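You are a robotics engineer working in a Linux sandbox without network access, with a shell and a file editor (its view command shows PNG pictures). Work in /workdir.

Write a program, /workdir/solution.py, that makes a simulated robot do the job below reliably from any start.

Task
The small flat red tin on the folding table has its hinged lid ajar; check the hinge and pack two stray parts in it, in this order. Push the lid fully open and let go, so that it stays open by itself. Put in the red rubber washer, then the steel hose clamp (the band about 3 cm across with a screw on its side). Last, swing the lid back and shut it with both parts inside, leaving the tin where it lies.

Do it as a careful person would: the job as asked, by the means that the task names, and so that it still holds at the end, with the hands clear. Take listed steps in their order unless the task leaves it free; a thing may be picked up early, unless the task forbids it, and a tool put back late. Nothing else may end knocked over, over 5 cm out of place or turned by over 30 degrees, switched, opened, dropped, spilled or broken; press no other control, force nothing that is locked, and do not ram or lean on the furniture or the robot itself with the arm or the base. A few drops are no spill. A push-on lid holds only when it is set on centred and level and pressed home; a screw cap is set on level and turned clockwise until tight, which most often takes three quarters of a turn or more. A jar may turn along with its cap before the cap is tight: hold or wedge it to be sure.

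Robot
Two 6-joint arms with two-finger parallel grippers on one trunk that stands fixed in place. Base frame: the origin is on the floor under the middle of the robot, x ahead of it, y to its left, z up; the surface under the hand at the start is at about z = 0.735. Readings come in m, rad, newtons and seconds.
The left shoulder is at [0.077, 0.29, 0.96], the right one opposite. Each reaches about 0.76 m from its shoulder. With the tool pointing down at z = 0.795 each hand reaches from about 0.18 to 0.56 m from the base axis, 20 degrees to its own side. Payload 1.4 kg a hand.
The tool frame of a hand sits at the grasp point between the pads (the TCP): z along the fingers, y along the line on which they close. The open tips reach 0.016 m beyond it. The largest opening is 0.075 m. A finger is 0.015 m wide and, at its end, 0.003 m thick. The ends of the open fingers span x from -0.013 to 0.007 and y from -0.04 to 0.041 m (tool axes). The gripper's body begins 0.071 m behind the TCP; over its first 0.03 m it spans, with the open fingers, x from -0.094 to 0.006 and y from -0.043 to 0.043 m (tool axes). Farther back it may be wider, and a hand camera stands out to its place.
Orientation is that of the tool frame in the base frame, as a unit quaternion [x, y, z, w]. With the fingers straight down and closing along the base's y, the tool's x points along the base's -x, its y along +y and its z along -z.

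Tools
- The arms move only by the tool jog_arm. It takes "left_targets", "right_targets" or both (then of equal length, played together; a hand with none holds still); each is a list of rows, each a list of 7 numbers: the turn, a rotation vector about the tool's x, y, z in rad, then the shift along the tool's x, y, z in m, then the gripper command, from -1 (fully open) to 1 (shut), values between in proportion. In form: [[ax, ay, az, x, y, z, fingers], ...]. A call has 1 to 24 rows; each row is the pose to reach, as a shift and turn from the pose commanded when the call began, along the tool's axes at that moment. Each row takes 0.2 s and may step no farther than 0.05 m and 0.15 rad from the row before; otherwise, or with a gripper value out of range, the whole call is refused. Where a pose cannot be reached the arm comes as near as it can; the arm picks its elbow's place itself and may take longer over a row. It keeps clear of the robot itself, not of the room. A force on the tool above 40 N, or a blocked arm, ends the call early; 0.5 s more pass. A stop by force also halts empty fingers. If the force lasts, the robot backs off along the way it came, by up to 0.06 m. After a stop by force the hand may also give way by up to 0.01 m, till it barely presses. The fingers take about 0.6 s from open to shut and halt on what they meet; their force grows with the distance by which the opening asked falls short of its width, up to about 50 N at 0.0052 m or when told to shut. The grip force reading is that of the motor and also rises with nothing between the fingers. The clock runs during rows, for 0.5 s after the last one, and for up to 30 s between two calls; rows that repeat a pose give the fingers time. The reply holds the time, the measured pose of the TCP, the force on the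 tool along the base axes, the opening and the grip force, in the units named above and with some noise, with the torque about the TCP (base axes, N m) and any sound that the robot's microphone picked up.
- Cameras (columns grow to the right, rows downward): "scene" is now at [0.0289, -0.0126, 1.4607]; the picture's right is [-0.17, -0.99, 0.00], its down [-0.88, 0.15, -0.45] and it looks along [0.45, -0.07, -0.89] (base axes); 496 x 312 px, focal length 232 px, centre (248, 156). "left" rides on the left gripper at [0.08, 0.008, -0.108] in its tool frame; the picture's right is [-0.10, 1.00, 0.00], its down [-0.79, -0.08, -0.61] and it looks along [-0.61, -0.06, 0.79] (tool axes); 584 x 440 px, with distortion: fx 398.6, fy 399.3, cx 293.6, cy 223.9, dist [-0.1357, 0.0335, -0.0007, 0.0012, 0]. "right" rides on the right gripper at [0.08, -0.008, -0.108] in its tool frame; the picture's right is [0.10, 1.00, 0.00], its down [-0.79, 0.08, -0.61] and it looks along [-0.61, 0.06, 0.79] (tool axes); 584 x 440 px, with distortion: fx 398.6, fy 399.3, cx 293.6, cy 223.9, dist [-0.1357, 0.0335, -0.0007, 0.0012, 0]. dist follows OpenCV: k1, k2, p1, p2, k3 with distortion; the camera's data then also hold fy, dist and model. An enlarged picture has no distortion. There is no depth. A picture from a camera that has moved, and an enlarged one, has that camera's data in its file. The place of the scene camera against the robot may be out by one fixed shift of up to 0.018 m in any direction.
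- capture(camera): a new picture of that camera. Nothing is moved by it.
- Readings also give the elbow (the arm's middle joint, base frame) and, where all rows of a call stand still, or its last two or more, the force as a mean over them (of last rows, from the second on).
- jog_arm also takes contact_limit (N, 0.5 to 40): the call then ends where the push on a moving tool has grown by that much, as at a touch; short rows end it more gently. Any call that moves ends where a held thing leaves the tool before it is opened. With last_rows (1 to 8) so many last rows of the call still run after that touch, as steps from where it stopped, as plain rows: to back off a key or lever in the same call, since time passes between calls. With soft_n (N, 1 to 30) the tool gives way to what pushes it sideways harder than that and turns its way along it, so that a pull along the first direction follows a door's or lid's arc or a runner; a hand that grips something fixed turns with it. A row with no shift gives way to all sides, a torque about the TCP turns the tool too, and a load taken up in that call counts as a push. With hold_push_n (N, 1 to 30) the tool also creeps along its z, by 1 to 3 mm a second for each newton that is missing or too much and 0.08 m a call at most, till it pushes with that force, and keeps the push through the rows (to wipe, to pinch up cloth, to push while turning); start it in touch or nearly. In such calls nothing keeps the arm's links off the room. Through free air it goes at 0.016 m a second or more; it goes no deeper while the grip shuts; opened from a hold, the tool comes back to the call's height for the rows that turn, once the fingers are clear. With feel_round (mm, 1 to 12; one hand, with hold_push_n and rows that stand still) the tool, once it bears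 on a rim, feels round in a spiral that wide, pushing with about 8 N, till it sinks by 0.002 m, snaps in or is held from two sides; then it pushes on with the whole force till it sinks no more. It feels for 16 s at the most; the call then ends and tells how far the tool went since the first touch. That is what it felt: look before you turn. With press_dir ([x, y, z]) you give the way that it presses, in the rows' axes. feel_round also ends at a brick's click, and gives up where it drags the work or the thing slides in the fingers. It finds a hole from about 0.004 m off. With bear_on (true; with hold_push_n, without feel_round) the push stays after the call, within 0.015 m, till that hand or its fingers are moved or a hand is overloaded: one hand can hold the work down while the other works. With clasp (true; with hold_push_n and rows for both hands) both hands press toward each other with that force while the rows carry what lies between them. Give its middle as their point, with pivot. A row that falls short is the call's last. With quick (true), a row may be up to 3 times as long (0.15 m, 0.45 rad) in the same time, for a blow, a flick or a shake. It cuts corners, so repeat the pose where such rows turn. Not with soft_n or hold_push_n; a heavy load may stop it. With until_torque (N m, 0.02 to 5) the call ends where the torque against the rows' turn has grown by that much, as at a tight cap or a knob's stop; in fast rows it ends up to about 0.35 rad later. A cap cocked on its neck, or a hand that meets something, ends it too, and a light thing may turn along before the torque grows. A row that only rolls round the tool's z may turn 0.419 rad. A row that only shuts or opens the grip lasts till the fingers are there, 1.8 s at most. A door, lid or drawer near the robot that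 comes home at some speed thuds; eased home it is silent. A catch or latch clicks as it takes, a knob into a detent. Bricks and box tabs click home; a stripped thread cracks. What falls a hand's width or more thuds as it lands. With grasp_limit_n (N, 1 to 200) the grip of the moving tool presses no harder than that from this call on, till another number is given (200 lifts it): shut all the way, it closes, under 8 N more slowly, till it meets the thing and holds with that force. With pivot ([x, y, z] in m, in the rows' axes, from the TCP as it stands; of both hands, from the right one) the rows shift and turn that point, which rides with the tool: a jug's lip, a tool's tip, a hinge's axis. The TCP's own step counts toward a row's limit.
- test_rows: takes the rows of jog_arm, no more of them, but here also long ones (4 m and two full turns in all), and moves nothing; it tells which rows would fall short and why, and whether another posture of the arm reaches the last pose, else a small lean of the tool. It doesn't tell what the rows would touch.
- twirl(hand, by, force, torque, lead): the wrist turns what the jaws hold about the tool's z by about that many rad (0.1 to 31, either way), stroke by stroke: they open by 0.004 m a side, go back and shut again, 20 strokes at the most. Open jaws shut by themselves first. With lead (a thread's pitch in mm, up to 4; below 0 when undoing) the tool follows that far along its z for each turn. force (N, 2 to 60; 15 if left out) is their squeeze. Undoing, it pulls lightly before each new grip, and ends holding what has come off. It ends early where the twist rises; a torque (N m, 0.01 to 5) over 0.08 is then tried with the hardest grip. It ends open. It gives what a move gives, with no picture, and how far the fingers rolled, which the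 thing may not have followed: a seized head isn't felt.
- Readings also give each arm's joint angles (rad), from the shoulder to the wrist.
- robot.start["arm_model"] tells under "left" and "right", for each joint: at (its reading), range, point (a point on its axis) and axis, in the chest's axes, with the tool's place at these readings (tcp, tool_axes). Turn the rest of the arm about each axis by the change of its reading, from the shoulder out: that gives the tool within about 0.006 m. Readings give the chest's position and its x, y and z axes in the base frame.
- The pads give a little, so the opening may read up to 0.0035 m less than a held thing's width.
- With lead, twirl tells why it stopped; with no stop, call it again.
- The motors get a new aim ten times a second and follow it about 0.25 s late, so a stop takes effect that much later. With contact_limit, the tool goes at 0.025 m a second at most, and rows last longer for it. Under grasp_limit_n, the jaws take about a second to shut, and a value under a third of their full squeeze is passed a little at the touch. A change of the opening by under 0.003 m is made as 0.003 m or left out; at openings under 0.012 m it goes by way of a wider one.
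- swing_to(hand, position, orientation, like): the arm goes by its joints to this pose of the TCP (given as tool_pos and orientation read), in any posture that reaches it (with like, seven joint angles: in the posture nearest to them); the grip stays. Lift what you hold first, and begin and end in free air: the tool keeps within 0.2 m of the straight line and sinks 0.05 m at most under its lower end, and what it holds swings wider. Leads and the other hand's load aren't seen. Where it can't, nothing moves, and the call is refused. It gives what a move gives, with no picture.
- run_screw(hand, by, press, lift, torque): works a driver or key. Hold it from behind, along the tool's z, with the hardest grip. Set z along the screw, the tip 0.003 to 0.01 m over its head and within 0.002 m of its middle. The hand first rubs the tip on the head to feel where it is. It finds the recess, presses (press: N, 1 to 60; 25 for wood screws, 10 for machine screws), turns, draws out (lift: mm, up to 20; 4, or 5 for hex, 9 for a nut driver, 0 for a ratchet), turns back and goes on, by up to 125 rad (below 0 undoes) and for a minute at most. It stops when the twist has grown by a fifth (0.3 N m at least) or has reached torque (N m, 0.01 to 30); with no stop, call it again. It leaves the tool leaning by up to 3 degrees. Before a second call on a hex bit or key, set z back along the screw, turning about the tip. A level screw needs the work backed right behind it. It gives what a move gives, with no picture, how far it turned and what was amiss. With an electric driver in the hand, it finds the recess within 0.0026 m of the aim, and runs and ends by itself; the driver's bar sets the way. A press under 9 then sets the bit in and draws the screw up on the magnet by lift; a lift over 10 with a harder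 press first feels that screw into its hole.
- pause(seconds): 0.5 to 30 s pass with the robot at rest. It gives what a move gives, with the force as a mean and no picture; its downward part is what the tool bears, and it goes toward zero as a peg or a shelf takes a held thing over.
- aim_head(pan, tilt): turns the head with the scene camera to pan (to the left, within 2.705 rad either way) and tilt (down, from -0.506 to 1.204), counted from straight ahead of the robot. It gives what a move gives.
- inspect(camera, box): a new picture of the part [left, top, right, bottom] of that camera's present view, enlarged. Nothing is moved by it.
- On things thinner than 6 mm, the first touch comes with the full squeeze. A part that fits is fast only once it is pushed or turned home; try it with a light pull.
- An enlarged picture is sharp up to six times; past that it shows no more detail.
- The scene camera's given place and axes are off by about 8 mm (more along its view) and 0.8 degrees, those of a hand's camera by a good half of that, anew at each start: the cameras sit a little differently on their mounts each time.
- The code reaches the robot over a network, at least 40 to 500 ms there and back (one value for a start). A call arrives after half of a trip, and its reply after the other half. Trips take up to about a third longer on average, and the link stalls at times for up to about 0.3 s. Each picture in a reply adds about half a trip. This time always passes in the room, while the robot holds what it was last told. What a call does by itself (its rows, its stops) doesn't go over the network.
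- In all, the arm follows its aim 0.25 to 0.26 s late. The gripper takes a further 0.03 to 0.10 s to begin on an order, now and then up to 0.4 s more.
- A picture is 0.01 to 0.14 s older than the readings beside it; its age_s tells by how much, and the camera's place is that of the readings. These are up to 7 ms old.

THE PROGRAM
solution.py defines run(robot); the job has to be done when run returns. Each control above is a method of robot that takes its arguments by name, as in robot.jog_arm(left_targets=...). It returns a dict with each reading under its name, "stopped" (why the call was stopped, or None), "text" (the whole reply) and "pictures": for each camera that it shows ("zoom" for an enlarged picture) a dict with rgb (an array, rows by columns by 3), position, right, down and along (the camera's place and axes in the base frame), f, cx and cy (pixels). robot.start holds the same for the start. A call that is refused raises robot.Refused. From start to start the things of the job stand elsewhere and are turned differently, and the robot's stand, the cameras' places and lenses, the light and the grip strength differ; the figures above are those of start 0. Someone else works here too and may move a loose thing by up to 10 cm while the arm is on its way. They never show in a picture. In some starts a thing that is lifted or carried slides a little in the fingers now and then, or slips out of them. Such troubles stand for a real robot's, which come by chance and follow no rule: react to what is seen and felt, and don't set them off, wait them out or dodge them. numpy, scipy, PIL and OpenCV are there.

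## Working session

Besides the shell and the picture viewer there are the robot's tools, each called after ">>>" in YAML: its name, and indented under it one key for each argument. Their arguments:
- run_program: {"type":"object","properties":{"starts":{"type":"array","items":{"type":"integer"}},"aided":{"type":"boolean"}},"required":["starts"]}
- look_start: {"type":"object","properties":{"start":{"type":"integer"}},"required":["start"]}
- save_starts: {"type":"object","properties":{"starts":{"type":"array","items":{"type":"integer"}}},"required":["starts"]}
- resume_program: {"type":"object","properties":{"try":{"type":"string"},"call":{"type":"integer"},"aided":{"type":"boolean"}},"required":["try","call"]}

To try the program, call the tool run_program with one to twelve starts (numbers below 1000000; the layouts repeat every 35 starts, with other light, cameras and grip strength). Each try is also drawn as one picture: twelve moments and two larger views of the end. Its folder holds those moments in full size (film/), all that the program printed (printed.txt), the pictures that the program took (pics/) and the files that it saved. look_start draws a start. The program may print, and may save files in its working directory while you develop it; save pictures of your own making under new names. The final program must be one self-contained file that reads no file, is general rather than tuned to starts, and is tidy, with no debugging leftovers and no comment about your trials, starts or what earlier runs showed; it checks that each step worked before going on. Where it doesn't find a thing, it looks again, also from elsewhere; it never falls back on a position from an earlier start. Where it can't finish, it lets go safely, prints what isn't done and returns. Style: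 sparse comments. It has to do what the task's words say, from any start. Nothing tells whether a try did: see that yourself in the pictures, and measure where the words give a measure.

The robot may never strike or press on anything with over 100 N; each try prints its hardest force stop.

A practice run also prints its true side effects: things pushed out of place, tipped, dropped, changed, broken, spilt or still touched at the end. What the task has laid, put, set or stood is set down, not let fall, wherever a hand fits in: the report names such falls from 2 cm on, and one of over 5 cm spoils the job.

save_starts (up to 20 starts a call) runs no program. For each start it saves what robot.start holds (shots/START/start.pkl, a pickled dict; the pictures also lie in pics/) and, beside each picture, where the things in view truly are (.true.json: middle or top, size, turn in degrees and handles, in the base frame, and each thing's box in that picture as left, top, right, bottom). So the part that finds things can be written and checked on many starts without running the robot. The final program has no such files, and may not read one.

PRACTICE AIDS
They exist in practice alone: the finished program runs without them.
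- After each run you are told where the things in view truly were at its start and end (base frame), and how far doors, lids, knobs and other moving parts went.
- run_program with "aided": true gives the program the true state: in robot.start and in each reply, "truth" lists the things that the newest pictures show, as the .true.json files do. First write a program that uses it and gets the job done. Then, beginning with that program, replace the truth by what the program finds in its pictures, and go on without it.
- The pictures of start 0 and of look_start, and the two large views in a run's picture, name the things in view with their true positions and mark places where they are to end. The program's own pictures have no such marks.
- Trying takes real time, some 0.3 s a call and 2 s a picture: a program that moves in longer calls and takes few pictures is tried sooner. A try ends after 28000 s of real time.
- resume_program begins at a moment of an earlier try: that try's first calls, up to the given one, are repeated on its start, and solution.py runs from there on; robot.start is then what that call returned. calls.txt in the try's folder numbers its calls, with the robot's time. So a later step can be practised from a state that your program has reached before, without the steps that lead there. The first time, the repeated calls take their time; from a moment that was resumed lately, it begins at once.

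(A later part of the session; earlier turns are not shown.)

```bash
cd /workdir/dev; cat src/04_arm.py src/03_parts.py
```

```text
# ---------------------------------------------------------------- moving the arms

def read_pose(reply, name):
    return np.array(reply[name + "_tool_pos"]), Rotation.from_quat(reply[name + "_orientation"]).as_matrix()


class Arm:
    """Moves one arm through true poses, leading each joint by what its friction holds back."""
    FRICTION = np.array([0.003, 0.011, 0.007, 0.005, 0.004, 0.004])
    STIFFNESS = np.array([80, 80, 80, 10, 10, 10])
    OUTWARD = 0.2

    def __init__(self, robot, model, name):
        self.robot, self.model, self.name, self.side = robot, model, name, SIDES[name]
        self.read(robot.start)
        self.command, self.grip, self.engaged, self.other = self.q, -1.0, False, None

    def read(self, reply):
        self.q = joints_for(self.side, *read_pose(reply, self.name))
        self.opening = reply[self.name + "_grip_width"]

    @property
    def pose(self):
        return self.model.true_links(self.name, self.q)[:2]

    def joints(self, p, R):
        return self.model.joints(self.name, p, R)

    def jog(self, rows, **options):
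        reply = self.robot.jog_arm(**{self.name + "_targets": np.asarray(rows, float).tolist()}, **options)
        self.read(reply)
        self.other.read(reply)
        return reply

    def follow(self, path, pressing=False, **options):
        """Go through rows of joint readings. When pressing, the command may stay beyond what the tool touches."""
        lead, commands = self.command - self.q, []
        for step, q in zip(np.diff(np.vstack([self.q, path]), axis=0), path):
            lead = np.clip(lead + 6 * step, -self.FRICTION, self.FRICTION)
            commands.append(q + lead)
        commands[:1] = np.linspace(self.command, commands[0], int(np.abs(commands[0] - self.command).max() / 0.03) + 2)[1:]
        for first in range(0, len(commands), 24):
            p0, R0, _ = links(self.side, self.command)
            chunk = np.array(commands[first:first + 24])
            p, R, _ = links(self.side, chunk)
            reply = self.jog(np.c_[turn_of(R0.T @ R), (p - p0) @ R0, np.full(len(chunk), self.grip)], **options)
            strayed = not pressing and norm(links(self.side, self.q)[0] - p[-1]) > 0.025
            if reply["stopped"] or strayed or "out of reach" in reply["text"]:
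                self.command = self.q
                raise Failed(f"the {self.name} arm did not get through ({reply['stopped'] or 'it fell short'})")
            self.command = chunk[-1]
        if not pressing:
            self.command = self.q + np.clip(self.command - self.q, -self.FRICTION, self.FRICTION)

    def line(self, p, R, step, start=None):
        p0, R0 = start or self.pose
        angle = turn_of(R0.T @ R)
        count = int(max(norm(p - p0) / step, norm(angle) / 0.09)) + 1
        share = np.arange(1, count + 1)[:, None] / count
        return self.joints(p0 + share * (p - p0), R0 @ turn(share * angle))

    def glide(self, p, R, step=0.015, **options):
        self.follow(self.line(p, R, step), **options)

    def settle(self, p, R, within=0.0015):
        for _ in range(4):
            if norm(self.pose[0] - p) < within:
                return
            self.glide(p, R, 0.01)
        if norm(self.pose[0] - p) > 0.008:
            raise Failed(f"the {self.name} hand did not get to its place")

    def loaded(self, q, force):
        """The command that bears down with this force at a posture, so that the soft joints don't creep sideways."""
        p, R, _ = links(self.side, q + np.vstack([np.zeros(6), np.eye(6) * 1e-4]))
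        tip = (p + TIP * R[..., 2])[:, 2]
        return q - force * (tip[1:] - tip[0]) / 1e-4 / self.STIFFNESS

    def press(self, p, R, force):
        path = self.line(p, R, 0.004)
        load = np.linspace(path[-1], self.loaded(path[-1], force), int(2 * force) + 1)[1:]
        self.follow(np.vstack([path, load]), pressing=True)

    def line_up(self, p, R, opening):
        """Swing to where the hand can go straight in to a pose."""
        self.set_opening(opening)
        self.travel(self.joints(p - BACK_OFF * R[:, 2], R))

    def go_in(self, p, R):
        self.engaged = True
        self.glide(p, R, 0.012)
        self.settle(p, R)

    def back_off(self, lift=0.0):
        p, R = self.pose
        self.engaged = False
        if lift:
            self.glide(p + lift * UP, R, 0.005)
        self.glide(p + lift * UP - BACK_OFF * R[:, 2], R, 0.012)

    def gaps(self, runs):
        return self.model.arm_gaps(self.other.name, self.other.q[None], self.name, runs)[0]

    def raised(self, q, height):
        """The posture, as straight above this one as the other arm allows, with the whole hand that high up."""
        steps = [[-aside, lift, bend, -lift - bend, 0, 0]
                 for aside, lift, bend in product([0, 0.05, 0.1], np.arange(-30, 6) * 0.04, np.arange(-30, 16) * 0.04)]
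        options = np.vstack([q, np.clip(q + steps, JOINT_LOW + 0.02, JOINT_HIGH - 0.02)])
        balls = self.model.balls(self.name, options)
        lacking = np.maximum(TABLE + height - (balls[..., 2] - BALL_RADII).min(-1), 0)
        cost = 20 * lacking + norm(balls[:, 0, :2] - balls[0, 0, :2]) + 0.04 * norm(options - q)
        near = cost.argsort()[:400]
        gaps = self.gaps(np.linspace(q, options[near], 7, axis=1)[:, 1:])
        return options[near[np.argmin(cost[near] + 4 * np.maximum(0.05 - gaps, 0))]]

    def route(self, start, stops):
        path = [start]
        for stop in stops:
            p, R, _ = links(self.side, np.linspace(path[-1], stop, 20))
            turned = norm(turn_of(np.swapaxes(R[:-1], 1, 2) @ R[1:]))
            count = int(19 * max(norm(np.diff(p, axis=0)).max() / 0.03, turned.max() / 0.11)) + 1
            if np.abs(stop - path[-1]).max() > 1e-6:
                path += list(np.linspace(path[-1], stop, count + 1)[1:])
        return np.array(path[1:] or path)

    def travel(self, q, height=0.13):
        """Swing by the joints to a posture, keeping over whatever stands on the table and away from the other arm."""
        if np.abs(q - self.q).max() < 0.03:
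            return
        high = height if min(q[0], self.q[0]) > self.OUTWARD else 0.23

        def way_up(end, aside):
            if not aside or end[0] < self.OUTWARD:
                return [self.raised(end, high)]
            low = self.raised(end, height)
            return [low, self.raised(np.r_[max(low[0] - aside, self.OUTWARD), low[1:]], high)]

        options = []
        for aside in (0, 0.25, 0.5):
            up, down = way_up(self.q, aside), way_up(q, aside)[::-1]
            path = self.route(self.q, [*up, self.raised((up[-1] + down[0]) / 2, high), *down, q])
            options.append((self.gaps(path[None])[0] - 0.01 * aside, path))
            if options[-1][0] > 0.06:
                break
        gap, path = max(options, key=lambda option: option[0])
        if gap < 0.008 and q is not PARKED:
            raise Failed(f"the {self.name} arm cannot pass the other one")
        self.follow(path)
        if np.abs(q - self.q).max() > 0.1:
            raise Failed(f"the {self.name} arm did not reach its posture")

    def set_opening(self, opening, **options):
        self.grip = float(np.clip(1 - 2 * opening / WIDEST, -1, 1))
        return self.jog([[0, 0, 0, 0, 0, 0, self.grip]] * 3, **options)
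# ---------------------------------------------------------------- finding the parts

CELL = 0.0005


def overhead(view, points):
    """The picture as it falls on a grid of points, and where it shows them."""
    pixels = view.project(points).astype(np.float32)
    shown = cv2.remap(np.uint8(~view.hidden), pixels, None, cv2.INTER_NEAREST) > 0
    return cv2.remap(balanced(view.rgb, 0.6), pixels, None, cv2.INTER_LINEAR, borderMode=cv2.BORDER_REPLICATE), shown


def level_grid(middle, half, cell):
    steps = np.arange(-round(half / cell), round(half / cell) + 1) * cell
    return middle + np.stack(np.meshgrid(steps, steps, [0.0], indexing="ij"), -1)[:, :, 0]


def edge_field(image):
    """Edge normals as complex numbers of twice their angle, of near unit size in light and shadow alike."""
    dx, dy = np.gradient(np.log(cv2.GaussianBlur(image, (0, 0), 0.8) + 20), axis=(0, 1))
    slope = dx + 1j * dy
    return (slope**2).sum(-1) / ((np.abs(slope) ** 2).sum(-1) + 0.02**2)


def edge_match(field, points, normals):
    """For each middle, how well edges run through these points (complex, in metres) across these normals."""
    kernel = np.zeros((101, 101), complex)
    cells = np.round(np.array([points.real, points.imag]) / CELL).astype(int) + 50
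    np.add.at(kernel, tuple(np.clip(cells, 0, 100)), normals**2 / len(points))
    return sum(cv2.filter2D(side(field), -1, np.float32(side(kernel))) for side in (np.real, np.imag))


def ring_map(view, part, middle, half):
    """How much each point round the middle looks like the part lying there: grid, score, edges."""
    grid = level_grid(middle + part.height * UP, half, CELL)
    image, shown = overhead(view, grid)
    field = edge_field(image) * shown
    eye = view.position - middle
    foot, ring = part.height * complex(*eye[:2]) / eye[2], np.exp(2j * np.pi * np.arange(120) / 120)
    near = ring[(ring / foot).real > 0.2 / abs(foot)]
    far = ring[np.abs(part.bore * ring + foot) < part.bore - 0.001]
    arcs = [(0, part.radius, ring), (0, part.bore, ring[::2]), (foot, part.radius, near[::2]), (foot, part.bore, far[::2])]
    score = edge_match(field, np.hstack([at + r * arc for at, r, arc in arcs]), np.hstack([arc for *_, arc in arcs]))
    if part.red:
        distance = norm(level_grid(np.zeros(3), part.radius, CELL))
        face = np.float32(np.abs(distance - (part.radius + part.bore) / 2) < (part.radius - part.bore) / 3)
        score *= cv2.filter2D(redness(image)[1], -1, face / face.sum())
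    return grid, score, field


def housing_match(field, part, at):
    """How plainly a screw housing sticks out of the ring at this cell, and which way."""
    side, across = np.linspace(part.radius + 0.001, part.reach - 0.0015, 10), np.linspace(-0.006, 0.006, 14)
    points = np.r_[side + 0.0068j, side - 0.0068j, part.reach - 0.0012 + 1j * across]
    turns = np.exp(1j * np.arange(0, 360, 5) * DEG)[:, None]
    cells = turns * points / CELL + complex(*at)
    found = map_coordinates(field, [cells.real, cells.imag], order=1)
    score = (found / (turns * np.repeat([1j, 1], [20, 14])) ** 2).real.mean(1)
    return score.max(), np.angle(turns[score.argmax(), 0])


def sightings(view, part, middle, half):
    """The likeliest places of the part in a calibrated view, as (score, place, facing), the best first."""
    grid, score, _ = ring_map(view, part, middle, half + 0.02)
    peaks = np.argwhere((score == cv2.dilate(score, np.ones((21, 21)))) & (score > 0.15))
    found = []
    for peak in sorted(peaks, key=lambda peak: -score[tuple(peak)])[:8]:
        close, fine, field = ring_map(view, part, grid[tuple(peak)] - part.height * UP, 0.034)
        at = np.array(np.unravel_index(fine[52:-52, 52:-52].argmax(), (len(fine) - 104,) * 2)) + 52
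        housing, facing = housing_match(field, part, at) if part.reach > part.radius else (fine[tuple(at)], 0.0)
        found.append((0.65 * fine[tuple(at)] + 0.35 * housing, close[tuple(at)] - part.height * UP, facing))
    return sorted(found, key=lambda sighting: -sighting[0])


class Ground:
    """A map of the table within reach: where it is bare, and how high other things on it may stand."""
    CELL = 0.002
    GRID = level_grid(np.array([0.45, 0.0, TABLE]), 0.45, CELL)

    def __init__(self):
        self.colours = np.full(self.GRID.shape, np.nan)
        self.eye = self.levels = self.clutter = self.bare = None

    def add(self, view, tin):
        hidden, hull = np.uint8(view.hidden), cv2.convexHull(np.int32(view.project(tin.corners())))
        cv2.polylines(cv2.fillConvexPoly(hidden, hull, 1), [hull], True, 1, 7)
        image, shown = overhead(replace(view, hidden=hidden > 0), self.GRID)
        self.colours[shown], self.eye = image[shown], view.position

    def smoothed(self, mask, gaps, specks):
        """The mask with gaps up to one width filled, and then without specks up to another."""
        for operation, width in [(cv2.MORPH_CLOSE, gaps), (cv2.MORPH_OPEN, specks)]:
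            disc = cv2.getStructuringElement(cv2.MORPH_ELLIPSE, (int(width / self.CELL) | 1,) * 2)
            mask = cv2.morphologyEx(np.uint8(mask), operation, disc)
        return mask

    def classify(self, parts=()):
        seen = np.isfinite(self.colours[..., 0])
        colours = np.nan_to_num(self.colours) + 1
        light = colours.mean(-1) / np.percentile(colours.mean(-1)[seen], 85)
        tint = 1 - colours.min(-1) / colours.max(-1)
        bare = seen & (light > 0.55) & (tint < 0.25)
        for part in parts:
            under = norm(self.GRID - part.place) < part.reach + 0.008
            seen, bare = seen & ~under, bare | under
        # Shadows on the table are warm in tone and never quite black.
        cold = colours[..., 0] < 1.07 * colours[..., 2]
        dark = cv2.medianBlur(np.uint8(seen & ((light < 0.15) | (light < 0.42) & cold)), 3)
        things = dark | cv2.medianBlur(np.uint8(seen & (tint > 0.55) & (colours.max(-1) > 70)), 3)
        wide, boxes = self.beyond(self.smoothed(things, 0.03, 0.04)), self.beyond(self.smoothed(dark, 0.08, 0.04))
        # A box's rim stands nearer to the camera than its picture falls on the table.
        rims = self.at(boxes, self.eye + (self.GRID - self.eye) / (1 - 0.05 / (self.eye[2] - TABLE))) - 0.005
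        self.levels = [(0.012, self.beyond(self.smoothed(things, 0.01, 0))), (0.05, np.min([wide, boxes, rims], 0))]
        self.clutter = np.min([wide, boxes, self.beyond(self.smoothed(things, 0.024, 0.028))], 0)
        self.bare = -self.beyond(self.smoothed(bare, 0.01, 0))

    def beyond(self, mask):
        return self.CELL * (distance_transform_edt(mask == 0) - distance_transform_edt(mask))

    def at(self, field, points):
        cells = np.moveaxis((np.atleast_2d(points) - self.GRID[0, 0])[..., :2] / self.CELL, -1, 0)
        return map_coordinates(field, cells, order=1, mode="nearest").reshape(np.shape(points)[:-1])

    def clearance(self, points):
        above = points[..., 2] - TABLE
        return np.min([box_distance(self.at(field, points), above - height) for height, field in self.levels], 0)
```

>>> run_program:
  starts: [167,168,171,173,174,175,176,177,178,179,180,181]
  aided: true

```text
start 167: the program ran to its end; ended at 355 s after 164 calls; force stops 0; side effects: none; picture: runs/034_start167/film.png
truly, at the start (base frame, m): red tin lid middle [0.421, -0.011, 0.781], turned to 44.7 degrees (shut 0.0, open 130.0); new washer middle [0.472, 0.152, 0.738], turned 155.0 degrees; hose clamp tin middle [0.415, -0.021, 0.744], turned -31.0 degrees; rubber eraser block middle [0.465, -0.166, 0.747], turned -10.0 degrees; rubber stopper middle [0.463, -0.199, 0.746], turned 0.0 degrees; square key middle [0.486, -0.184, 0.742], turned -101.0 degrees; dark nut middle [0.498, -0.183, 0.741], turned 0.0 degrees; steel coupler middle [0.502, -0.202, 0.744], turned 0.0 degrees; brass slug middle [0.514, -0.185, 0.741], turned 0.0 degrees; carpenter pencil middle [0.529, -0.175, 0.741], turned -18.0 degrees; flux brush middle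 [0.527, -0.145, 0.741], turned 3.0 degrees; rubber washer middle [0.53, -0.2, 0.74], turned 0.0 degrees; green cap middle [0.474, -0.319, 0.744], turned 0.0 degrees; large socket middle [0.549, -0.201, 0.748], turned 0.0 degrees; pocket screwdriver middle [0.533, -0.307, 0.744], turned -4.0 degrees; left tool box latch middle [0.407, -0.485, 0.924], turned to 84.0 degrees (shut 0.0, open 100.0)
truly, at the end (base frame, m): red tin lid middle [0.413, -0.018, 0.755], turned to -0.0 degrees (shut 0.0, open 130.0); hose clamp tin middle [0.413, -0.018, 0.744], turned -30.0 degrees; hose clamp middle [0.428, -0.033, 0.743], turned 96.0 degrees; left tool box latch middle [0.407, -0.485, 0.924], turned to 84.0 degrees (shut 0.0, open 100.0); parts dish middle [0.522, -0.465, 0.83], turned 1.0 degrees; green cap middle [0.474, -0.319, 0.744], turned 0.0 degrees; rubber stopper middle [0.463, -0.199, 0.746], turned 0.0 degrees; pocket screwdriver middle [0.533, -0.307, 0.744], turned -4.0 degrees; rubber eraser block middle [0.465, -0.166, 0.747], turned -10.0 degrees; steel coupler middle [0.502, -0.202, 0.744], turned 0.0 degrees; square key middle [0.486, -0.184, 0.742], turned -101.0 degrees; steel ferrule middle [0.545, -0.296, 0.742], turned 0.0 degrees; dark nut middle [0.498, -0.183, 0.741], turned 0.0 degrees; brass slug middle [0.514, -0.185, 0.741], turned 0.0 degrees; rubber washer middle [0.53, -0.2, 0.74], turned 0.0 degrees; large socket middle [0.549, -0.201, 0.748], turned 0.0 degrees
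truly, parts that move: red tin lid turns from 0 (shut) to 130 (open) degrees: 44.7 at the start, -0 to 130 on the way, -0 at the end; left tool box latch turns from 0 (shut) to 100 (open) degrees: 84 at the start, 84 to 84 on the way, 84 at the end; large roller wheel turns from 0 (shut) to 360 (open) degrees: 0.7 at the start, 0.7 to 0.7 on the way, 0.7 at the end
Done: both parts are in the tin and its lid is shut.
t 354 cpu 83 calls 165

start 168: the program ran to its end; ended at 533 s after 248 calls; force stops 0; side effects: none; picture: runs/034_start168/film.png
truly, at the start (base frame, m): red tin lid middle [0.374, 0.038, 0.781], turned to 44.7 degrees (shut 0.0, open 130.0); hose clamp tin middle [0.362, 0.038, 0.744], turned -90.0 degrees; hose clamp middle [0.327, 0.145, 0.739], turned 91.0 degrees; rubber eraser block middle [0.415, -0.166, 0.747], turned -10.0 degrees; square key middle [0.436, -0.184, 0.742], turned -101.0 degrees; flapper chain middle [0.515, 0.088, 0.738], turned -90.0 degrees; dark nut middle [0.448, -0.183, 0.741], turned 0.0 degrees; brass slug middle [0.464, -0.185, 0.741], turned 0.0 degrees; carpenter pencil middle [0.479, -0.175, 0.741], turned -18.0 degrees; bagged supply tube middle [0.596, 0.259, 0.745], turned -2.0 degrees; toilet flapper middle [0.588, 0.09, 0.754], turned -23.0 degrees; green cap middle [0.424, -0.319, 0.744], turned 0.0 degrees; pocket screwdriver middle [0.483, -0.307, 0.744], turned -4.0 degrees; large roller wheel middle [0.603, 0.044, 0.747], turned to 0.7 degrees (shut 0.0, open 360.0); steel ferrule middle [0.495, -0.296, 0.742], turned 0.0 degrees; amber screwdriver middle [0.549, -0.154, 0.751], turned -179.0 degrees
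truly, at the end (base frame, m): red tin lid middle [0.365, 0.037, 0.755], turned to -0.0 degrees (shut 0.0, open 130.0); new washer middle [0.355, 0.06, 0.742], turned -55.0 degrees; hose clamp tin middle [0.365, 0.037, 0.744], turned -89.0 degrees; hose clamp middle [0.366, 0.015, 0.743], turned 123.0 degrees; left tool box latch middle [0.357, -0.485, 0.924], turned to 84.0 degrees (shut 0.0, open 100.0); parts dish middle [0.472, -0.465, 0.83], turned 1.0 degrees; green cap middle [0.424, -0.319, 0.744], turned 0.0 degrees; cotter pin middle [0.489, -0.48, 0.822], turned 13.0 degrees; pocket screwdriver middle [0.483, -0.307, 0.744], turned -4.0 degrees; bagged brass nuts middle [0.478, -0.522, 0.825], turned 1.0 degrees; rubber stopper middle [0.413, -0.199, 0.746], turned 0.0 degrees; rubber eraser block middle [0.415, -0.166, 0.747], turned -10.0 degrees; steel coupler middle [0.452, -0.202, 0.744], turned 0.0 degrees; steel ferrule middle [0.495, -0.296, 0.742], turned 0.0 degrees; square key middle [0.436, -0.184, 0.742], turned -101.0 degrees; dark nut middle [0.448, -0.183, 0.741], turned 0.0 degrees
truly, parts that move: red tin lid turns from 0 (shut) to 130 (open) degrees: 44.7 at the start, -0 to 130 on the way, -0 at the end; large roller wheel turns from 0 (shut) to 360 (open) degrees: 0.7 at the start, 0.7 to 0.7 on the way, 0.7 at the end; left tool box latch turns from 0 (shut) to 100 (open) degrees: 84 at the start, 84 to 84 on the way, 84 at the end
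Backing off: the right arm did not reach its posture
Backing off: the right arm did not reach its posture
Backing off: the hose clamp is not in the fingers
Done: both parts are in the tin and its lid is shut.
t 533 cpu 103 calls 249

start 171: the program ran to its end; ended at 364 s after 163 calls; force stops 0; side effects: none; picture: runs/034_start171/film.png
truly, at the start (base frame, m): red tin lid middle [0.415, 0.015, 0.781], turned to 44.7 degrees (shut 0.0, open 130.0); new washer middle [0.478, 0.236, 0.738], turned -77.0 degrees; hose clamp tin middle [0.423, 0.024, 0.744], turned 138.0 degrees; hose clamp middle [0.433, 0.23, 0.739], turned -42.0 degrees; rubber eraser block middle [0.465, -0.116, 0.747], turned -10.0 degrees; rubber stopper middle [0.463, -0.149, 0.746], turned 0.0 degrees; square key middle [0.486, -0.134, 0.742], turned -101.0 degrees; dark nut middle [0.498, -0.133, 0.741], turned 0.0 degrees; steel coupler middle [0.502, -0.152, 0.744], turned 0.0 degrees; brass slug middle [0.514, -0.135, 0.741], turned 0.0 degrees; flux brush middle [0.527, -0.095, 0.741], turned 3.0 degrees; carpenter pencil middle [0.529, -0.125, 0.741], turned -18.0 degrees; rubber washer middle [0.53, -0.15, 0.74], turned 0.0 degrees; flapper chain middle [0.565, 0.138, 0.738], turned -90.0 degrees; large socket middle [0.549, -0.151, 0.748], turned 0.0 degrees; pocket screwdriver middle [0.533, -0.257, 0.744], turned -4.0 degrees
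truly, at the end (base frame, m): red tin lid middle [0.422, 0.024, 0.755], turned to -0.0 degrees (shut 0.0, open 130.0); hose clamp tin middle [0.422, 0.024, 0.744], turned 138.0 degrees; left tool box latch middle [0.407, -0.435, 0.924], turned to 84.0 degrees (shut 0.0, open 100.0); parts dish middle [0.522, -0.415, 0.83], turned 1.0 degrees; bagged brass nuts middle [0.528, -0.472, 0.825], turned 1.0 degrees; green cap middle [0.474, -0.269, 0.744], turned 0.0 degrees; pocket screwdriver middle [0.533, -0.257, 0.744], turned -4.0 degrees; rubber stopper middle [0.463, -0.149, 0.746], turned 0.0 degrees; steel spacer middle [0.547, -0.275, 0.741], turned 0.0 degrees; steel ferrule middle [0.545, -0.246, 0.742], turned 0.0 degrees; rubber eraser block middle [0.465, -0.116, 0.747], turned -10.0 degrees; steel coupler middle [0.502, -0.152, 0.744], turned 0.0 degrees; putty tub lid middle [0.638, -0.421, 0.841], turned 0.0 degrees; sealant can cap middle [0.63, -0.527, 0.908], turned 0.0 degrees; square key middle [0.486, -0.134, 0.742], turned -101.0 degrees; dark nut middle [0.498, -0.133, 0.741], turned 0.0 degrees
truly, parts that move: red tin lid turns from 0 (shut) to 130 (open) degrees: 44.7 at the start, -0 to 130 on the way, -0 at the end; left tool box latch turns from 0 (shut) to 100 (open) degrees: 84 at the start, 84 to 84 on the way, 84 at the end; large roller wheel turns from 0 (shut) to 360 (open) degrees: 0.7 at the start, 0.7 to 0.7 on the way, 0.7 at the end; right tool box latch turns from 0 (shut) to 100 (open) degrees: 84 at the start, 84 to 84 on the way, 84 at the end
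Done: both parts are in the tin and its lid is shut.
t 363 cpu 84 calls 164

start 173: the program ran to its end; ended at 396 s after 191 calls; force stops 0; side effects: none; picture: runs/034_start173/film.png
truly, at the start (base frame, m): red tin lid middle [0.426, -0.073, 0.781], turned to 45.0 degrees (shut 0.0, open 130.0); new washer middle [0.361, 0.123, 0.738], turned -16.0 degrees; hose clamp tin middle [0.425, -0.084, 0.744], turned -5.0 degrees; hose clamp middle [0.332, 0.012, 0.739], turned 171.0 degrees; rubber eraser block middle [0.415, -0.166, 0.747], turned -10.0 degrees; rubber stopper middle [0.413, -0.199, 0.746], turned 0.0 degrees; square key middle [0.436, -0.184, 0.742], turned -101.0 degrees; dark nut middle [0.448, -0.183, 0.741], turned 0.0 degrees; steel coupler middle [0.452, -0.202, 0.744], turned 0.0 degrees; brass slug middle [0.464, -0.185, 0.741], turned 0.0 degrees; carpenter pencil middle [0.479, -0.175, 0.741], turned -18.0 degrees; flux brush middle [0.477, -0.145, 0.741], turned 3.0 degrees; rubber washer middle [0.48, -0.2, 0.74], turned 0.0 degrees; large socket middle [0.499, -0.201, 0.748], turned 0.0 degrees; green cap middle [0.424, -0.319, 0.744], turned 0.0 degrees; pocket screwdriver middle [0.483, -0.307, 0.744], turned -4.0 degrees
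truly, at the end (base frame, m): red tin lid middle [0.427, -0.083, 0.755], turned to -0.0 degrees (shut 0.0, open 130.0); hose clamp tin middle [0.427, -0.083, 0.744], turned -5.0 degrees; left tool box latch middle [0.357, -0.485, 0.924], turned to 84.0 degrees (shut 0.0, open 100.0); parts dish middle [0.472, -0.465, 0.83], turned 1.0 degrees; green cap middle [0.424, -0.319, 0.744], turned 0.0 degrees; cotter pin middle [0.489, -0.48, 0.822], turned 13.0 degrees; pocket screwdriver middle [0.483, -0.307, 0.744], turned -4.0 degrees; bagged brass nuts middle [0.478, -0.522, 0.825], turned 1.0 degrees; rubber stopper middle [0.413, -0.199, 0.746], turned 0.0 degrees; steel spacer middle [0.497, -0.325, 0.741], turned 0.0 degrees; steel ferrule middle [0.495, -0.296, 0.742], turned 0.0 degrees; steel coupler middle [0.452, -0.202, 0.744], turned 0.0 degrees; rubber eraser block middle [0.415, -0.166, 0.747], turned -10.0 degrees; square key middle [0.436, -0.184, 0.742], turned -101.0 degrees; dark nut middle [0.448, -0.183, 0.741], turned 0.0 degrees; brass slug middle [0.464, -0.185, 0.741], turned 0.0 degrees
truly, parts that move: red tin lid turns from 0 (shut) to 130 (open) degrees: 45 at the start, -0 to 130 on the way, -0 at the end; left tool box latch turns from 0 (shut) to 100 (open) degrees: 84 at the start, 84 to 84 on the way, 84 at the end; large roller wheel turns from 0 (shut) to 360 (open) degrees: 0.7 at the start, 0.7 to 0.7 on the way, 0.7 at the end
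Backing off: the hose clamp is not where it was
Done: both parts are in the tin and its lid is shut.
t 395 cpu 137 calls 192

start 174: the program ran to its end; ended at 347 s after 161 calls; force stops 0; side effects: none; picture: runs/034_start174/film.png
truly, at the start (base frame, m): red tin lid middle [0.443, -0.002, 0.781], turned to 44.7 degrees (shut 0.0, open 130.0); new washer middle [0.44, 0.236, 0.738], turned 68.0 degrees; hose clamp tin middle [0.438, 0.009, 0.744], turned -156.0 degrees; hose clamp middle [0.329, 0.059, 0.739], turned -1.0 degrees; rubber eraser block middle [0.415, -0.116, 0.747], turned -10.0 degrees; rubber stopper middle [0.413, -0.149, 0.746], turned 0.0 degrees; square key middle [0.436, -0.134, 0.742], turned -101.0 degrees; dark nut middle [0.448, -0.133, 0.741], turned 0.0 degrees; steel coupler middle [0.452, -0.152, 0.744], turned 0.0 degrees; brass slug middle [0.464, -0.135, 0.741], turned 0.0 degrees; carpenter pencil middle [0.479, -0.125, 0.741], turned -18.0 degrees; rubber washer middle [0.48, -0.15, 0.74], turned 0.0 degrees; flux brush middle [0.477, -0.095, 0.741], turned 3.0 degrees; green cap middle [0.424, -0.269, 0.744], turned 0.0 degrees; large socket middle [0.499, -0.151, 0.748], turned 0.0 degrees; pocket screwdriver middle [0.483, -0.257, 0.744], turned -4.0 degrees
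truly, at the end (base frame, m): red tin lid middle [0.439, 0.008, 0.755], turned to -0.0 degrees (shut 0.0, open 130.0); new washer middle [0.456, 0.025, 0.742], turned 37.0 degrees; hose clamp tin middle [0.439, 0.008, 0.744], turned -156.0 degrees; hose clamp middle [0.416, 0.003, 0.743], turned -44.0 degrees; left tool box latch middle [0.357, -0.435, 0.924], turned to 84.0 degrees (shut 0.0, open 100.0); parts dish middle [0.472, -0.415, 0.83], turned 1.0 degrees; bagged brass nuts middle [0.478, -0.472, 0.825], turned 1.0 degrees; green cap middle [0.424, -0.269, 0.744], turned 0.0 degrees; bagged slip washers middle [0.472, -0.531, 0.826], turned 6.0 degrees; pocket screwdriver middle [0.483, -0.257, 0.744], turned -4.0 degrees; fittings box middle [0.47, -0.5, 0.775], turned 0.0 degrees; rivet sachet middle [0.587, -0.425, 0.845], turned -98.0 degrees; steel spacer middle [0.497, -0.275, 0.741], turned 0.0 degrees; putty tub lid middle [0.588, -0.421, 0.841], turned 0.0 degrees; steel ferrule middle [0.495, -0.246, 0.742], turned 0.0 degrees; rubber stopper middle [0.413, -0.149, 0.746], turned 0.0 degrees
truly, parts that move: red tin lid turns from 0 (shut) to 130 (open) degrees: 44.7 at the start, -0 to 130 on the way, -0 at the end; left tool box latch turns from 0 (shut) to 100 (open) degrees: 84 at the start, 84 to 84 on the way, 84 at the end; large roller wheel turns from 0 (shut) to 360 (open) degrees: 0.7 at the start, 0.7 to 0.7 on the way, 0.7 at the end
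Done: both parts are in the tin and its lid is shut.
t 346 cpu 82 calls 162

start 175: the program ran to its end; ended at 460 s after 211 calls; force stops 0; side effects: none; picture: runs/034_start175/film.png
truly, at the start (base frame, m): red tin lid middle [0.51, -0.001, 0.781], turned to 44.7 degrees (shut 0.0, open 130.0); new washer middle [0.517, 0.119, 0.738], turned -90.0 degrees; hose clamp tin middle [0.509, -0.013, 0.744], turned -4.0 degrees; hose clamp middle [0.456, 0.061, 0.739], turned 143.0 degrees; rubber stopper middle [0.463, -0.149, 0.746], turned 0.0 degrees; rubber eraser block middle [0.465, -0.116, 0.747], turned -10.0 degrees; square key middle [0.486, -0.134, 0.742], turned -101.0 degrees; green cap middle [0.474, -0.269, 0.744], turned 0.0 degrees; steel coupler middle [0.502, -0.152, 0.744], turned 0.0 degrees; dark nut middle [0.498, -0.133, 0.741], turned 0.0 degrees; left tool box latch middle [0.407, -0.435, 0.924], turned to 84.0 degrees (shut 0.0, open 100.0); brass slug middle [0.514, -0.135, 0.741], turned 0.0 degrees; pocket screwdriver middle [0.533, -0.257, 0.744], turned -4.0 degrees; rubber washer middle [0.53, -0.15, 0.74], turned 0.0 degrees; carpenter pencil middle [0.529, -0.125, 0.741], turned -18.0 degrees; large socket middle [0.549, -0.151, 0.748], turned 0.0 degrees
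truly, at the end (base frame, m): red tin lid middle [0.509, -0.011, 0.755], turned to -0.0 degrees (shut 0.0, open 130.0); hose clamp tin middle [0.509, -0.011, 0.744], turned -4.0 degrees; left tool box latch middle [0.407, -0.435, 0.924], turned to 84.0 degrees (shut 0.0, open 100.0); parts dish middle [0.522, -0.415, 0.83], turned 1.0 degrees; bagged brass nuts middle [0.528, -0.472, 0.825], turned 1.0 degrees; green cap middle [0.474, -0.269, 0.744], turned 0.0 degrees; bagged slip washers middle [0.522, -0.531, 0.826], turned 6.0 degrees; pocket screwdriver middle [0.533, -0.257, 0.744], turned -4.0 degrees; fittings box middle [0.52, -0.5, 0.775], turned 0.0 degrees; rubber stopper middle [0.463, -0.149, 0.746], turned 0.0 degrees; steel spacer middle [0.547, -0.275, 0.741], turned 0.0 degrees; steel ferrule middle [0.545, -0.246, 0.742], turned 0.0 degrees; rubber eraser block middle [0.465, -0.116, 0.747], turned -10.0 degrees; steel coupler middle [0.502, -0.152, 0.744], turned 0.0 degrees; putty tub lid middle [0.638, -0.421, 0.841], turned 0.0 degrees; sealant can cap middle [0.63, -0.527, 0.908], turned 0.0 degrees
truly, parts that move: red tin lid turns from 0 (shut) to 130 (open) degrees: 44.7 at the start, -0 to 130 on the way, -0 at the end; left tool box latch turns from 0 (shut) to 100 (open) degrees: 84 at the start, 84 to 84 on the way, 84 at the end; large roller wheel turns from 0 (shut) to 360 (open) degrees: 0.7 at the start, 0.7 to 0.7 on the way, 0.7 at the end
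Backing off: the hose clamp is not where it was
Done: both parts are in the tin and its lid is shut.
t 459 cpu 139 calls 212

start 176: the program ran to its end; ended at 426 s after 127 calls; force stops 0; side effects: none; picture: runs/034_start176/film.png
truly, at the start (base frame, m): red tin lid middle [0.354, 0.059, 0.781], turned to 44.7 degrees (shut 0.0, open 130.0); new washer middle [0.337, 0.216, 0.738], turned 34.0 degrees; hose clamp tin middle [0.355, 0.047, 0.744], turned 6.0 degrees; hose clamp middle [0.385, 0.238, 0.739], turned 29.0 degrees; rubber eraser block middle [0.365, -0.116, 0.747], turned -10.0 degrees; rubber stopper middle [0.363, -0.149, 0.746], turned 0.0 degrees; square key middle [0.386, -0.134, 0.742], turned -101.0 degrees; dark nut middle [0.398, -0.133, 0.741], turned 0.0 degrees; flux brush middle [0.427, -0.095, 0.741], turned 3.0 degrees; steel coupler middle [0.402, -0.152, 0.744], turned 0.0 degrees; brass slug middle [0.414, -0.135, 0.741], turned 0.0 degrees; carpenter pencil middle [0.429, -0.125, 0.741], turned -18.0 degrees; flapper chain middle [0.465, 0.138, 0.738], turned -90.0 degrees; toilet flapper middle [0.538, 0.14, 0.754], turned -23.0 degrees; bagged supply tube middle [0.546, 0.309, 0.745], turned -2.0 degrees; yellow pencil middle [0.512, -0.091, 0.744], turned -177.0 degrees
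truly, at the end (base frame, m): red tin lid middle [0.354, 0.052, 0.755], turned to 0.1 degrees (shut 0.0, open 130.0); new washer middle [0.337, 0.216, 0.738], turned 34.0 degrees; hose clamp tin middle [0.354, 0.052, 0.744], turned 9.0 degrees; hose clamp middle [0.385, 0.238, 0.739], turned 29.0 degrees; left tool box latch middle [0.307, -0.435, 0.924], turned to 84.0 degrees (shut 0.0, open 100.0); screw packet middle [0.419, -0.404, 0.825], turned 4.0 degrees; parts dish middle [0.422, -0.415, 0.83], turned 1.0 degrees; cotter pin middle [0.439, -0.43, 0.822], turned 13.0 degrees; bagged brass nuts middle [0.428, -0.472, 0.825], turned 1.0 degrees; torch tip box middle [0.423, -0.407, 0.778], turned 0.0 degrees; green cap middle [0.374, -0.269, 0.744], turned 0.0 degrees; bagged slip washers middle [0.422, -0.531, 0.826], turned 6.0 degrees; rivet sachet middle [0.537, -0.425, 0.845], turned -98.0 degrees; putty tub lid middle [0.538, -0.421, 0.841], turned 0.0 degrees; sealant can cap middle [0.53, -0.527, 0.908], turned 0.0 degrees; pocket screwdriver middle [0.433, -0.257, 0.744], turned -4.0 degrees
truly, parts that move: red tin lid turns from 0 (shut) to 130 (open) degrees: 44.7 at the start, 0.1 to 44.7 on the way, 0.1 at the end; left tool box latch turns from 0 (shut) to 100 (open) degrees: 84 at the start, 84 to 84 on the way, 84 at the end; large roller wheel turns from 0 (shut) to 360 (open) degrees: 0.7 at the start, 0.7 to 0.7 on the way, 0.7 at the end
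Backing off: there is no room for the hands at the lid
Backing off: there is no room for the hands at the lid
Backing off: there is no room for the hands at the lid
Backing off: there is no room for the hands at the lid
Backing off: there is no room for the hands at the lid
Backing off: there is no room for the hands at the lid
Backing off: there is no room for the hands at the lid
Backing off: there is no room for the hands at the lid
Backing off: there is no room for the hands at the lid
Backing off: there is no room for the hands at the lid
Not done: open the lid, put in the washer, put in the hose clamp, shut the lid
t 147 cpu 540 calls 128

start 177: the program ran to its end; ended at 467 s after 201 calls; force stops 0; side effects: none; picture: runs/034_start177/film.png
truly, at the start (base frame, m): red tin lid middle [0.426, -0.123, 0.781], turned to 45.0 degrees (shut 0.0, open 130.0); new washer middle [0.371, -0.042, 0.738], turned -16.0 degrees; hose clamp tin middle [0.425, -0.134, 0.744], turned -5.0 degrees; hose clamp middle [0.481, 0.033, 0.739], turned 89.0 degrees; rubber eraser block middle [0.415, -0.216, 0.747], turned -10.0 degrees; rubber stopper middle [0.413, -0.249, 0.746], turned 0.0 degrees; square key middle [0.436, -0.234, 0.742], turned -101.0 degrees; dark nut middle [0.448, -0.233, 0.741], turned 0.0 degrees; steel coupler middle [0.452, -0.252, 0.744], turned 0.0 degrees; brass slug middle [0.464, -0.235, 0.741], turned 0.0 degrees; carpenter pencil middle [0.479, -0.225, 0.741], turned -18.0 degrees; flux brush middle [0.477, -0.195, 0.741], turned 3.0 degrees; rubber washer middle [0.48, -0.25, 0.74], turned 0.0 degrees; large socket middle [0.499, -0.251, 0.748], turned 0.0 degrees; green cap middle [0.424, -0.369, 0.744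], turned 0.0 degrees; pocket screwdriver middle [0.483, -0.357, 0.744], turned -4.0 degrees
truly, at the end (base frame, m): red tin lid middle [0.427, -0.133, 0.755], turned to -0.0 degrees (shut 0.0, open 130.0); new washer middle [0.403, -0.139, 0.742], turned -25.0 degrees; hose clamp tin middle [0.427, -0.133, 0.744], turned -4.0 degrees; hose clamp middle [0.451, -0.131, 0.743], turned 80.0 degrees; left tool box latch middle [0.357, -0.535, 0.924], turned to 84.0 degrees (shut 0.0, open 100.0); green cap middle [0.424, -0.369, 0.744], turned 0.0 degrees; rubber stopper middle [0.413, -0.249, 0.746], turned 0.0 degrees; parts dish middle [0.472, -0.515, 0.83], turned 1.0 degrees; rubber eraser block middle [0.415, -0.216, 0.747], turned -10.0 degrees; pocket screwdriver middle [0.483, -0.357, 0.744], turned -4.0 degrees; steel coupler middle [0.452, -0.252, 0.744], turned 0.0 degrees; square key middle [0.436, -0.234, 0.742], turned -101.0 degrees; dark nut middle [0.448, -0.233, 0.741], turned 0.0 degrees; brass slug middle [0.464, -0.235, 0.741], turned 0.0 degrees; steel ferrule middle [0.495, -0.346, 0.742], turned 0.0 degrees; rubber washer middle [0.48, -0.25, 0.74], turned 0.0 degrees
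truly, parts that move: red tin lid turns from 0 (shut) to 130 (open) degrees: 45 at the start, -0 to 130 on the way, -0 at the end; left tool box latch turns from 0 (shut) to 100 (open) degrees: 84 at the start, 84 to 84 on the way, 84 at the end; large roller wheel turns from 0 (shut) to 360 (open) degrees: 0.7 at the start, 0.7 to 0.7 on the way, 0.7 at the end
Done: both parts are in the tin and its lid is shut.
t 466 cpu 88 calls 202

start 178: the program ran to its end; ended at 413 s after 197 calls; force stops 0; side effects: none; picture: runs/034_start178/film.png
truly, at the start (base frame, m): red tin lid middle [0.376, -0.073, 0.781], turned to 45.0 degrees (shut 0.0, open 130.0); new washer middle [0.367, 0.145, 0.738], turned -85.0 degrees; hose clamp tin middle [0.375, -0.084, 0.744], turned -5.0 degrees; hose clamp middle [0.356, -0.006, 0.739], turned 167.0 degrees; rubber eraser block middle [0.365, -0.166, 0.747], turned -10.0 degrees; rubber stopper middle [0.363, -0.199, 0.746], turned 0.0 degrees; flapper chain middle [0.465, 0.088, 0.738], turned -90.0 degrees; square key middle [0.386, -0.184, 0.742], turned -101.0 degrees; steel coupler middle [0.402, -0.202, 0.744], turned 0.0 degrees; dark nut middle [0.398, -0.183, 0.741], turned 0.0 degrees; brass slug middle [0.414, -0.185, 0.741], turned 0.0 degrees; carpenter pencil middle [0.429, -0.175, 0.741], turned -18.0 degrees; flux brush middle [0.427, -0.145, 0.741], turned 3.0 degrees; rubber washer middle [0.43, -0.2, 0.74], turned 0.0 degrees; large socket middle [0.449, -0.201, 0.748], turned 0.0 degrees; left tool box latch middle [0.307, -0.485, 0.924], turned to 84.0 degrees (shut 0.0, open 100.0)
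truly, at the end (base frame, m): red tin lid middle [0.378, -0.081, 0.755], turned to -0.0 degrees (shut 0.0, open 130.0); hose clamp tin middle [0.378, -0.081, 0.744], turned -3.0 degrees; left tool box latch middle [0.307, -0.485, 0.924], turned to 84.0 degrees (shut 0.0, open 100.0); screw packet middle [0.419, -0.454, 0.825], turned 4.0 degrees; parts dish middle [0.422, -0.465, 0.83], turned 1.0 degrees; cotter pin middle [0.439, -0.48, 0.822], turned 13.0 degrees; bright nut middle [0.362, -0.339, 0.741], turned 0.0 degrees; green cap middle [0.374, -0.319, 0.744], turned 0.0 degrees; bagged brass nuts middle [0.428, -0.522, 0.825], turned 1.0 degrees; pocket screwdriver middle [0.433, -0.307, 0.744], turned -4.0 degrees; rubber stopper middle [0.363, -0.199, 0.746], turned 0.0 degrees; steel spacer middle [0.447, -0.325, 0.741], turned 0.0 degrees; steel ferrule middle [0.445, -0.296, 0.742], turned 0.0 degrees; rivet sachet middle [0.537, -0.475, 0.845], turned -98.0 degrees; steel coupler middle [0.402, -0.202, 0.744], turned 0.0 degrees; putty tub lid middle [0.538, -0.471, 0.841], turned 0.0 degrees
truly, parts that move: red tin lid turns from 0 (shut) to 130 (open) degrees: 45 at the start, -0 to 130 on the way, -0 at the end; left tool box latch turns from 0 (shut) to 100 (open) degrees: 84 at the start, 84 to 84 on the way, 84 at the end; large roller wheel turns from 0 (shut) to 360 (open) degrees: 0.7 at the start, 0.7 to 0.7 on the way, 0.7 at the end
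Done: both parts are in the tin and its lid is shut.
t 413 cpu 137 calls 198

start 179: the program ran to its end; ended at 434 s after 170 calls; force stops 0; side effects: none; picture: runs/034_start179/film.png
truly, at the start (base frame, m): red tin lid middle [0.371, -0.038, 0.781], turned to 44.7 degrees (shut 0.0, open 130.0); new washer middle [0.279, 0.127, 0.738], turned 88.0 degrees; hose clamp tin middle [0.363, -0.03, 0.744], turned -136.0 degrees; hose clamp middle [0.31, 0.165, 0.739], turned -169.0 degrees; rubber eraser block middle [0.365, -0.166, 0.747], turned -10.0 degrees; rubber stopper middle [0.363, -0.199, 0.746], turned 0.0 degrees; square key middle [0.386, -0.184, 0.742], turned -101.0 degrees; dark nut middle [0.398, -0.183, 0.741], turned 0.0 degrees; flux brush middle [0.427, -0.145, 0.741], turned 3.0 degrees; steel coupler middle [0.402, -0.202, 0.744], turned 0.0 degrees; brass slug middle [0.414, -0.185, 0.741], turned 0.0 degrees; carpenter pencil middle [0.429, -0.175, 0.741], turned -18.0 degrees; rubber washer middle [0.43, -0.2, 0.74], turned 0.0 degrees; large socket middle [0.449, -0.201, 0.748], turned 0.0 degrees; flapper chain middle [0.465, 0.088, 0.738], turned -90.0 degrees; bagged supply tube middle [0.545, 0.259, 0.745], turned -2.0 degrees
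truly, at the end (base frame, m): red tin lid middle [0.362, -0.032, 0.755], turned to -0.0 degrees (shut 0.0, open 130.0); new washer middle [0.375, -0.009, 0.742], turned 78.0 degrees; hose clamp tin middle [0.362, -0.032, 0.744], turned -135.0 degrees; hose clamp middle [0.335, -0.043, 0.743], turned 151.0 degrees; left tool box latch middle [0.307, -0.484, 0.924], turned to 84.0 degrees (shut 0.0, open 100.0); screw packet middle [0.419, -0.454, 0.825], turned 4.0 degrees; parts dish middle [0.422, -0.465, 0.83], turned 1.0 degrees; cotter pin middle [0.439, -0.48, 0.822], turned 13.0 degrees; green cap middle [0.374, -0.319, 0.744], turned 0.0 degrees; bagged brass nuts middle [0.428, -0.522, 0.825], turned 1.0 degrees; pocket screwdriver middle [0.433, -0.307, 0.744], turned -4.0 degrees; rubber stopper middle [0.363, -0.199, 0.746], turned 0.0 degrees; steel spacer middle [0.447, -0.325, 0.741], turned 0.0 degrees; steel ferrule middle [0.445, -0.296, 0.742], turned 0.0 degrees; steel coupler middle [0.402, -0.202, 0.744], turned 0.0 degrees; rivet sachet middle [0.537, -0.475, 0.845], turned -98.0 degrees
truly, parts that move: red tin lid turns from 0 (shut) to 130 (open) degrees: 44.7 at the start, -0 to 130 on the way, -0 at the end; large roller wheel turns from 0 (shut) to 360 (open) degrees: 0.7 at the start, 0.7 to 0.7 on the way, 0.7 at the end; left tool box latch turns from 0 (shut) to 100 (open) degrees: 84 at the start, 84 to 84 on the way, 84 at the end
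Done: both parts are in the tin and its lid is shut.
t 432 cpu 83 calls 171

start 180: the program ran to its end; ended at 390 s after 181 calls; force stops 0; side effects: none; picture: runs/034_start180/film.png
truly, at the start (base frame, m): red tin lid middle [0.426, -0.123, 0.781], turned to 45.0 degrees (shut 0.0, open 130.0); new washer middle [0.408, -0.016, 0.738], turned -22.0 degrees; hose clamp tin middle [0.425, -0.134, 0.744], turned -5.0 degrees; hose clamp middle [0.37, 0.154, 0.739], turned -93.0 degrees; rubber eraser block middle [0.415, -0.216, 0.747], turned -10.0 degrees; rubber stopper middle [0.413, -0.249, 0.746], turned 0.0 degrees; square key middle [0.436, -0.234, 0.742], turned -101.0 degrees; dark nut middle [0.448, -0.233, 0.741], turned 0.0 degrees; steel coupler middle [0.452, -0.252, 0.744], turned 0.0 degrees; brass slug middle [0.464, -0.235, 0.741], turned 0.0 degrees; flux brush middle [0.477, -0.195, 0.741], turned 3.0 degrees; carpenter pencil middle [0.479, -0.225, 0.741], turned -18.0 degrees; rubber washer middle [0.48, -0.25, 0.74], turned 0.0 degrees; large socket middle [0.499, -0.251, 0.748], turned 0.0 degrees; green cap middle [0.424, -0.369, 0.744], turned 0.0 degrees; flapper chain middle [0.515, 0.038, 0.738], turned -90.0 degrees
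truly, at the end (base frame, m): red tin lid middle [0.427, -0.133, 0.755], turned to -0.0 degrees (shut 0.0, open 130.0); new washer middle [0.403, -0.133, 0.742], turned -23.0 degrees; hose clamp tin middle [0.427, -0.133, 0.744], turned -5.0 degrees; hose clamp middle [0.45, -0.135, 0.743], turned -65.0 degrees; left tool box latch middle [0.357, -0.535, 0.924], turned to 84.0 degrees (shut 0.0, open 100.0); green cap middle [0.424, -0.369, 0.744], turned 0.0 degrees; rubber stopper middle [0.413, -0.249, 0.746], turned 0.0 degrees; parts dish middle [0.472, -0.515, 0.83], turned 1.0 degrees; rubber eraser block middle [0.415, -0.216, 0.747], turned -10.0 degrees; pocket screwdriver middle [0.483, -0.357, 0.744], turned -4.0 degrees; steel coupler middle [0.452, -0.252, 0.744], turned 0.0 degrees; square key middle [0.436, -0.234, 0.742], turned -101.0 degrees; dark nut middle [0.448, -0.233, 0.741], turned 0.0 degrees; brass slug middle [0.464, -0.235, 0.741], turned 0.0 degrees; steel ferrule middle [0.495, -0.346, 0.742], turned 0.0 degrees; rubber washer middle [0.48, -0.25, 0.74], turned 0.0 degrees
truly, parts that move: red tin lid turns from 0 (shut) to 130 (open) degrees: 45 at the start, -0 to 130 on the way, -0 at the end; left tool box latch turns from 0 (shut) to 100 (open) degrees: 84 at the start, 84 to 84 on the way, 84 at the end; large roller wheel turns from 0 (shut) to 360 (open) degrees: 0.7 at the start, 0.7 to 0.7 on the way, 0.7 at the end
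Done: both parts are in the tin and its lid is shut.
t 389 cpu 82 calls 182

start 181: the program ran to its end; ended at 352 s after 172 calls; force stops 0; side effects: none; picture: runs/034_start181/film.png
truly, at the start (base frame, m): red tin lid middle [0.401, -0.094, 0.781], turned to 44.7 degrees (shut 0.0, open 130.0); new washer middle [0.295, -0.003, 0.738], turned 70.0 degrees; hose clamp tin middle [0.403, -0.105, 0.744], turned 9.0 degrees; hose clamp middle [0.313, 0.045, 0.739], turned -112.0 degrees; rubber eraser block middle [0.365, -0.216, 0.747], turned -10.0 degrees; rubber stopper middle [0.363, -0.249, 0.746], turned 0.0 degrees; square key middle [0.386, -0.234, 0.742], turned -101.0 degrees; steel coupler middle [0.402, -0.252, 0.744], turned 0.0 degrees; dark nut middle [0.398, -0.233, 0.741], turned 0.0 degrees; brass slug middle [0.414, -0.235, 0.741], turned 0.0 degrees; carpenter pencil middle [0.429, -0.225, 0.741], turned -18.0 degrees; rubber washer middle [0.43, -0.25, 0.74], turned 0.0 degrees; flux brush middle [0.427, -0.195, 0.741], turned 3.0 degrees; large socket middle [0.449, -0.251, 0.748], turned 0.0 degrees; green cap middle [0.374, -0.369, 0.744], turned 0.0 degrees; flapper chain middle [0.465, 0.038, 0.738], turned -90.0 degrees
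truly, at the end (base frame, m): red tin lid middle [0.403, -0.104, 0.755], turned to -0.0 degrees (shut 0.0, open 130.0); hose clamp tin middle [0.403, -0.104, 0.744], turned 9.0 degrees; left tool box latch middle [0.307, -0.535, 0.924], turned to 84.0 degrees (shut 0.0, open 100.0); screw packet middle [0.419, -0.504, 0.825], turned 4.0 degrees; green cap middle [0.374, -0.369, 0.744], turned 0.0 degrees; bright nut middle [0.362, -0.389, 0.741], turned 0.0 degrees; parts dish middle [0.422, -0.515, 0.83], turned 1.0 degrees; rubber stopper middle [0.363, -0.249, 0.746], turned 0.0 degrees; pocket screwdriver middle [0.433, -0.357, 0.744], turned -4.0 degrees; rubber eraser block middle [0.365, -0.216, 0.747], turned -10.0 degrees; steel coupler middle [0.402, -0.252, 0.744], turned 0.0 degrees; square key middle [0.386, -0.234, 0.742], turned -101.0 degrees; cotter pin middle [0.439, -0.53, 0.822], turned 13.0 degrees; dark nut middle [0.398, -0.233, 0.741], turned 0.0 degrees; steel ferrule middle [0.445, -0.346, 0.742], turned 0.0 degrees; brass slug middle [0.414, -0.235, 0.741], turned 0.0 degrees
truly, parts that move: red tin lid turns from 0 (shut) to 130 (open) degrees: 44.7 at the start, -0 to 130 on the way, -0 at the end; left tool box latch turns from 0 (shut) to 100 (open) degrees: 84 at the start, 84 to 84 on the way, 84 at the end; large roller wheel turns from 0 (shut) to 360 (open) degrees: 0.7 at the start, 0.7 to 0.7 on the way, 0.7 at the end
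Done: both parts are in the tin and its lid is shut.
t 351 cpu 130 calls 173
```

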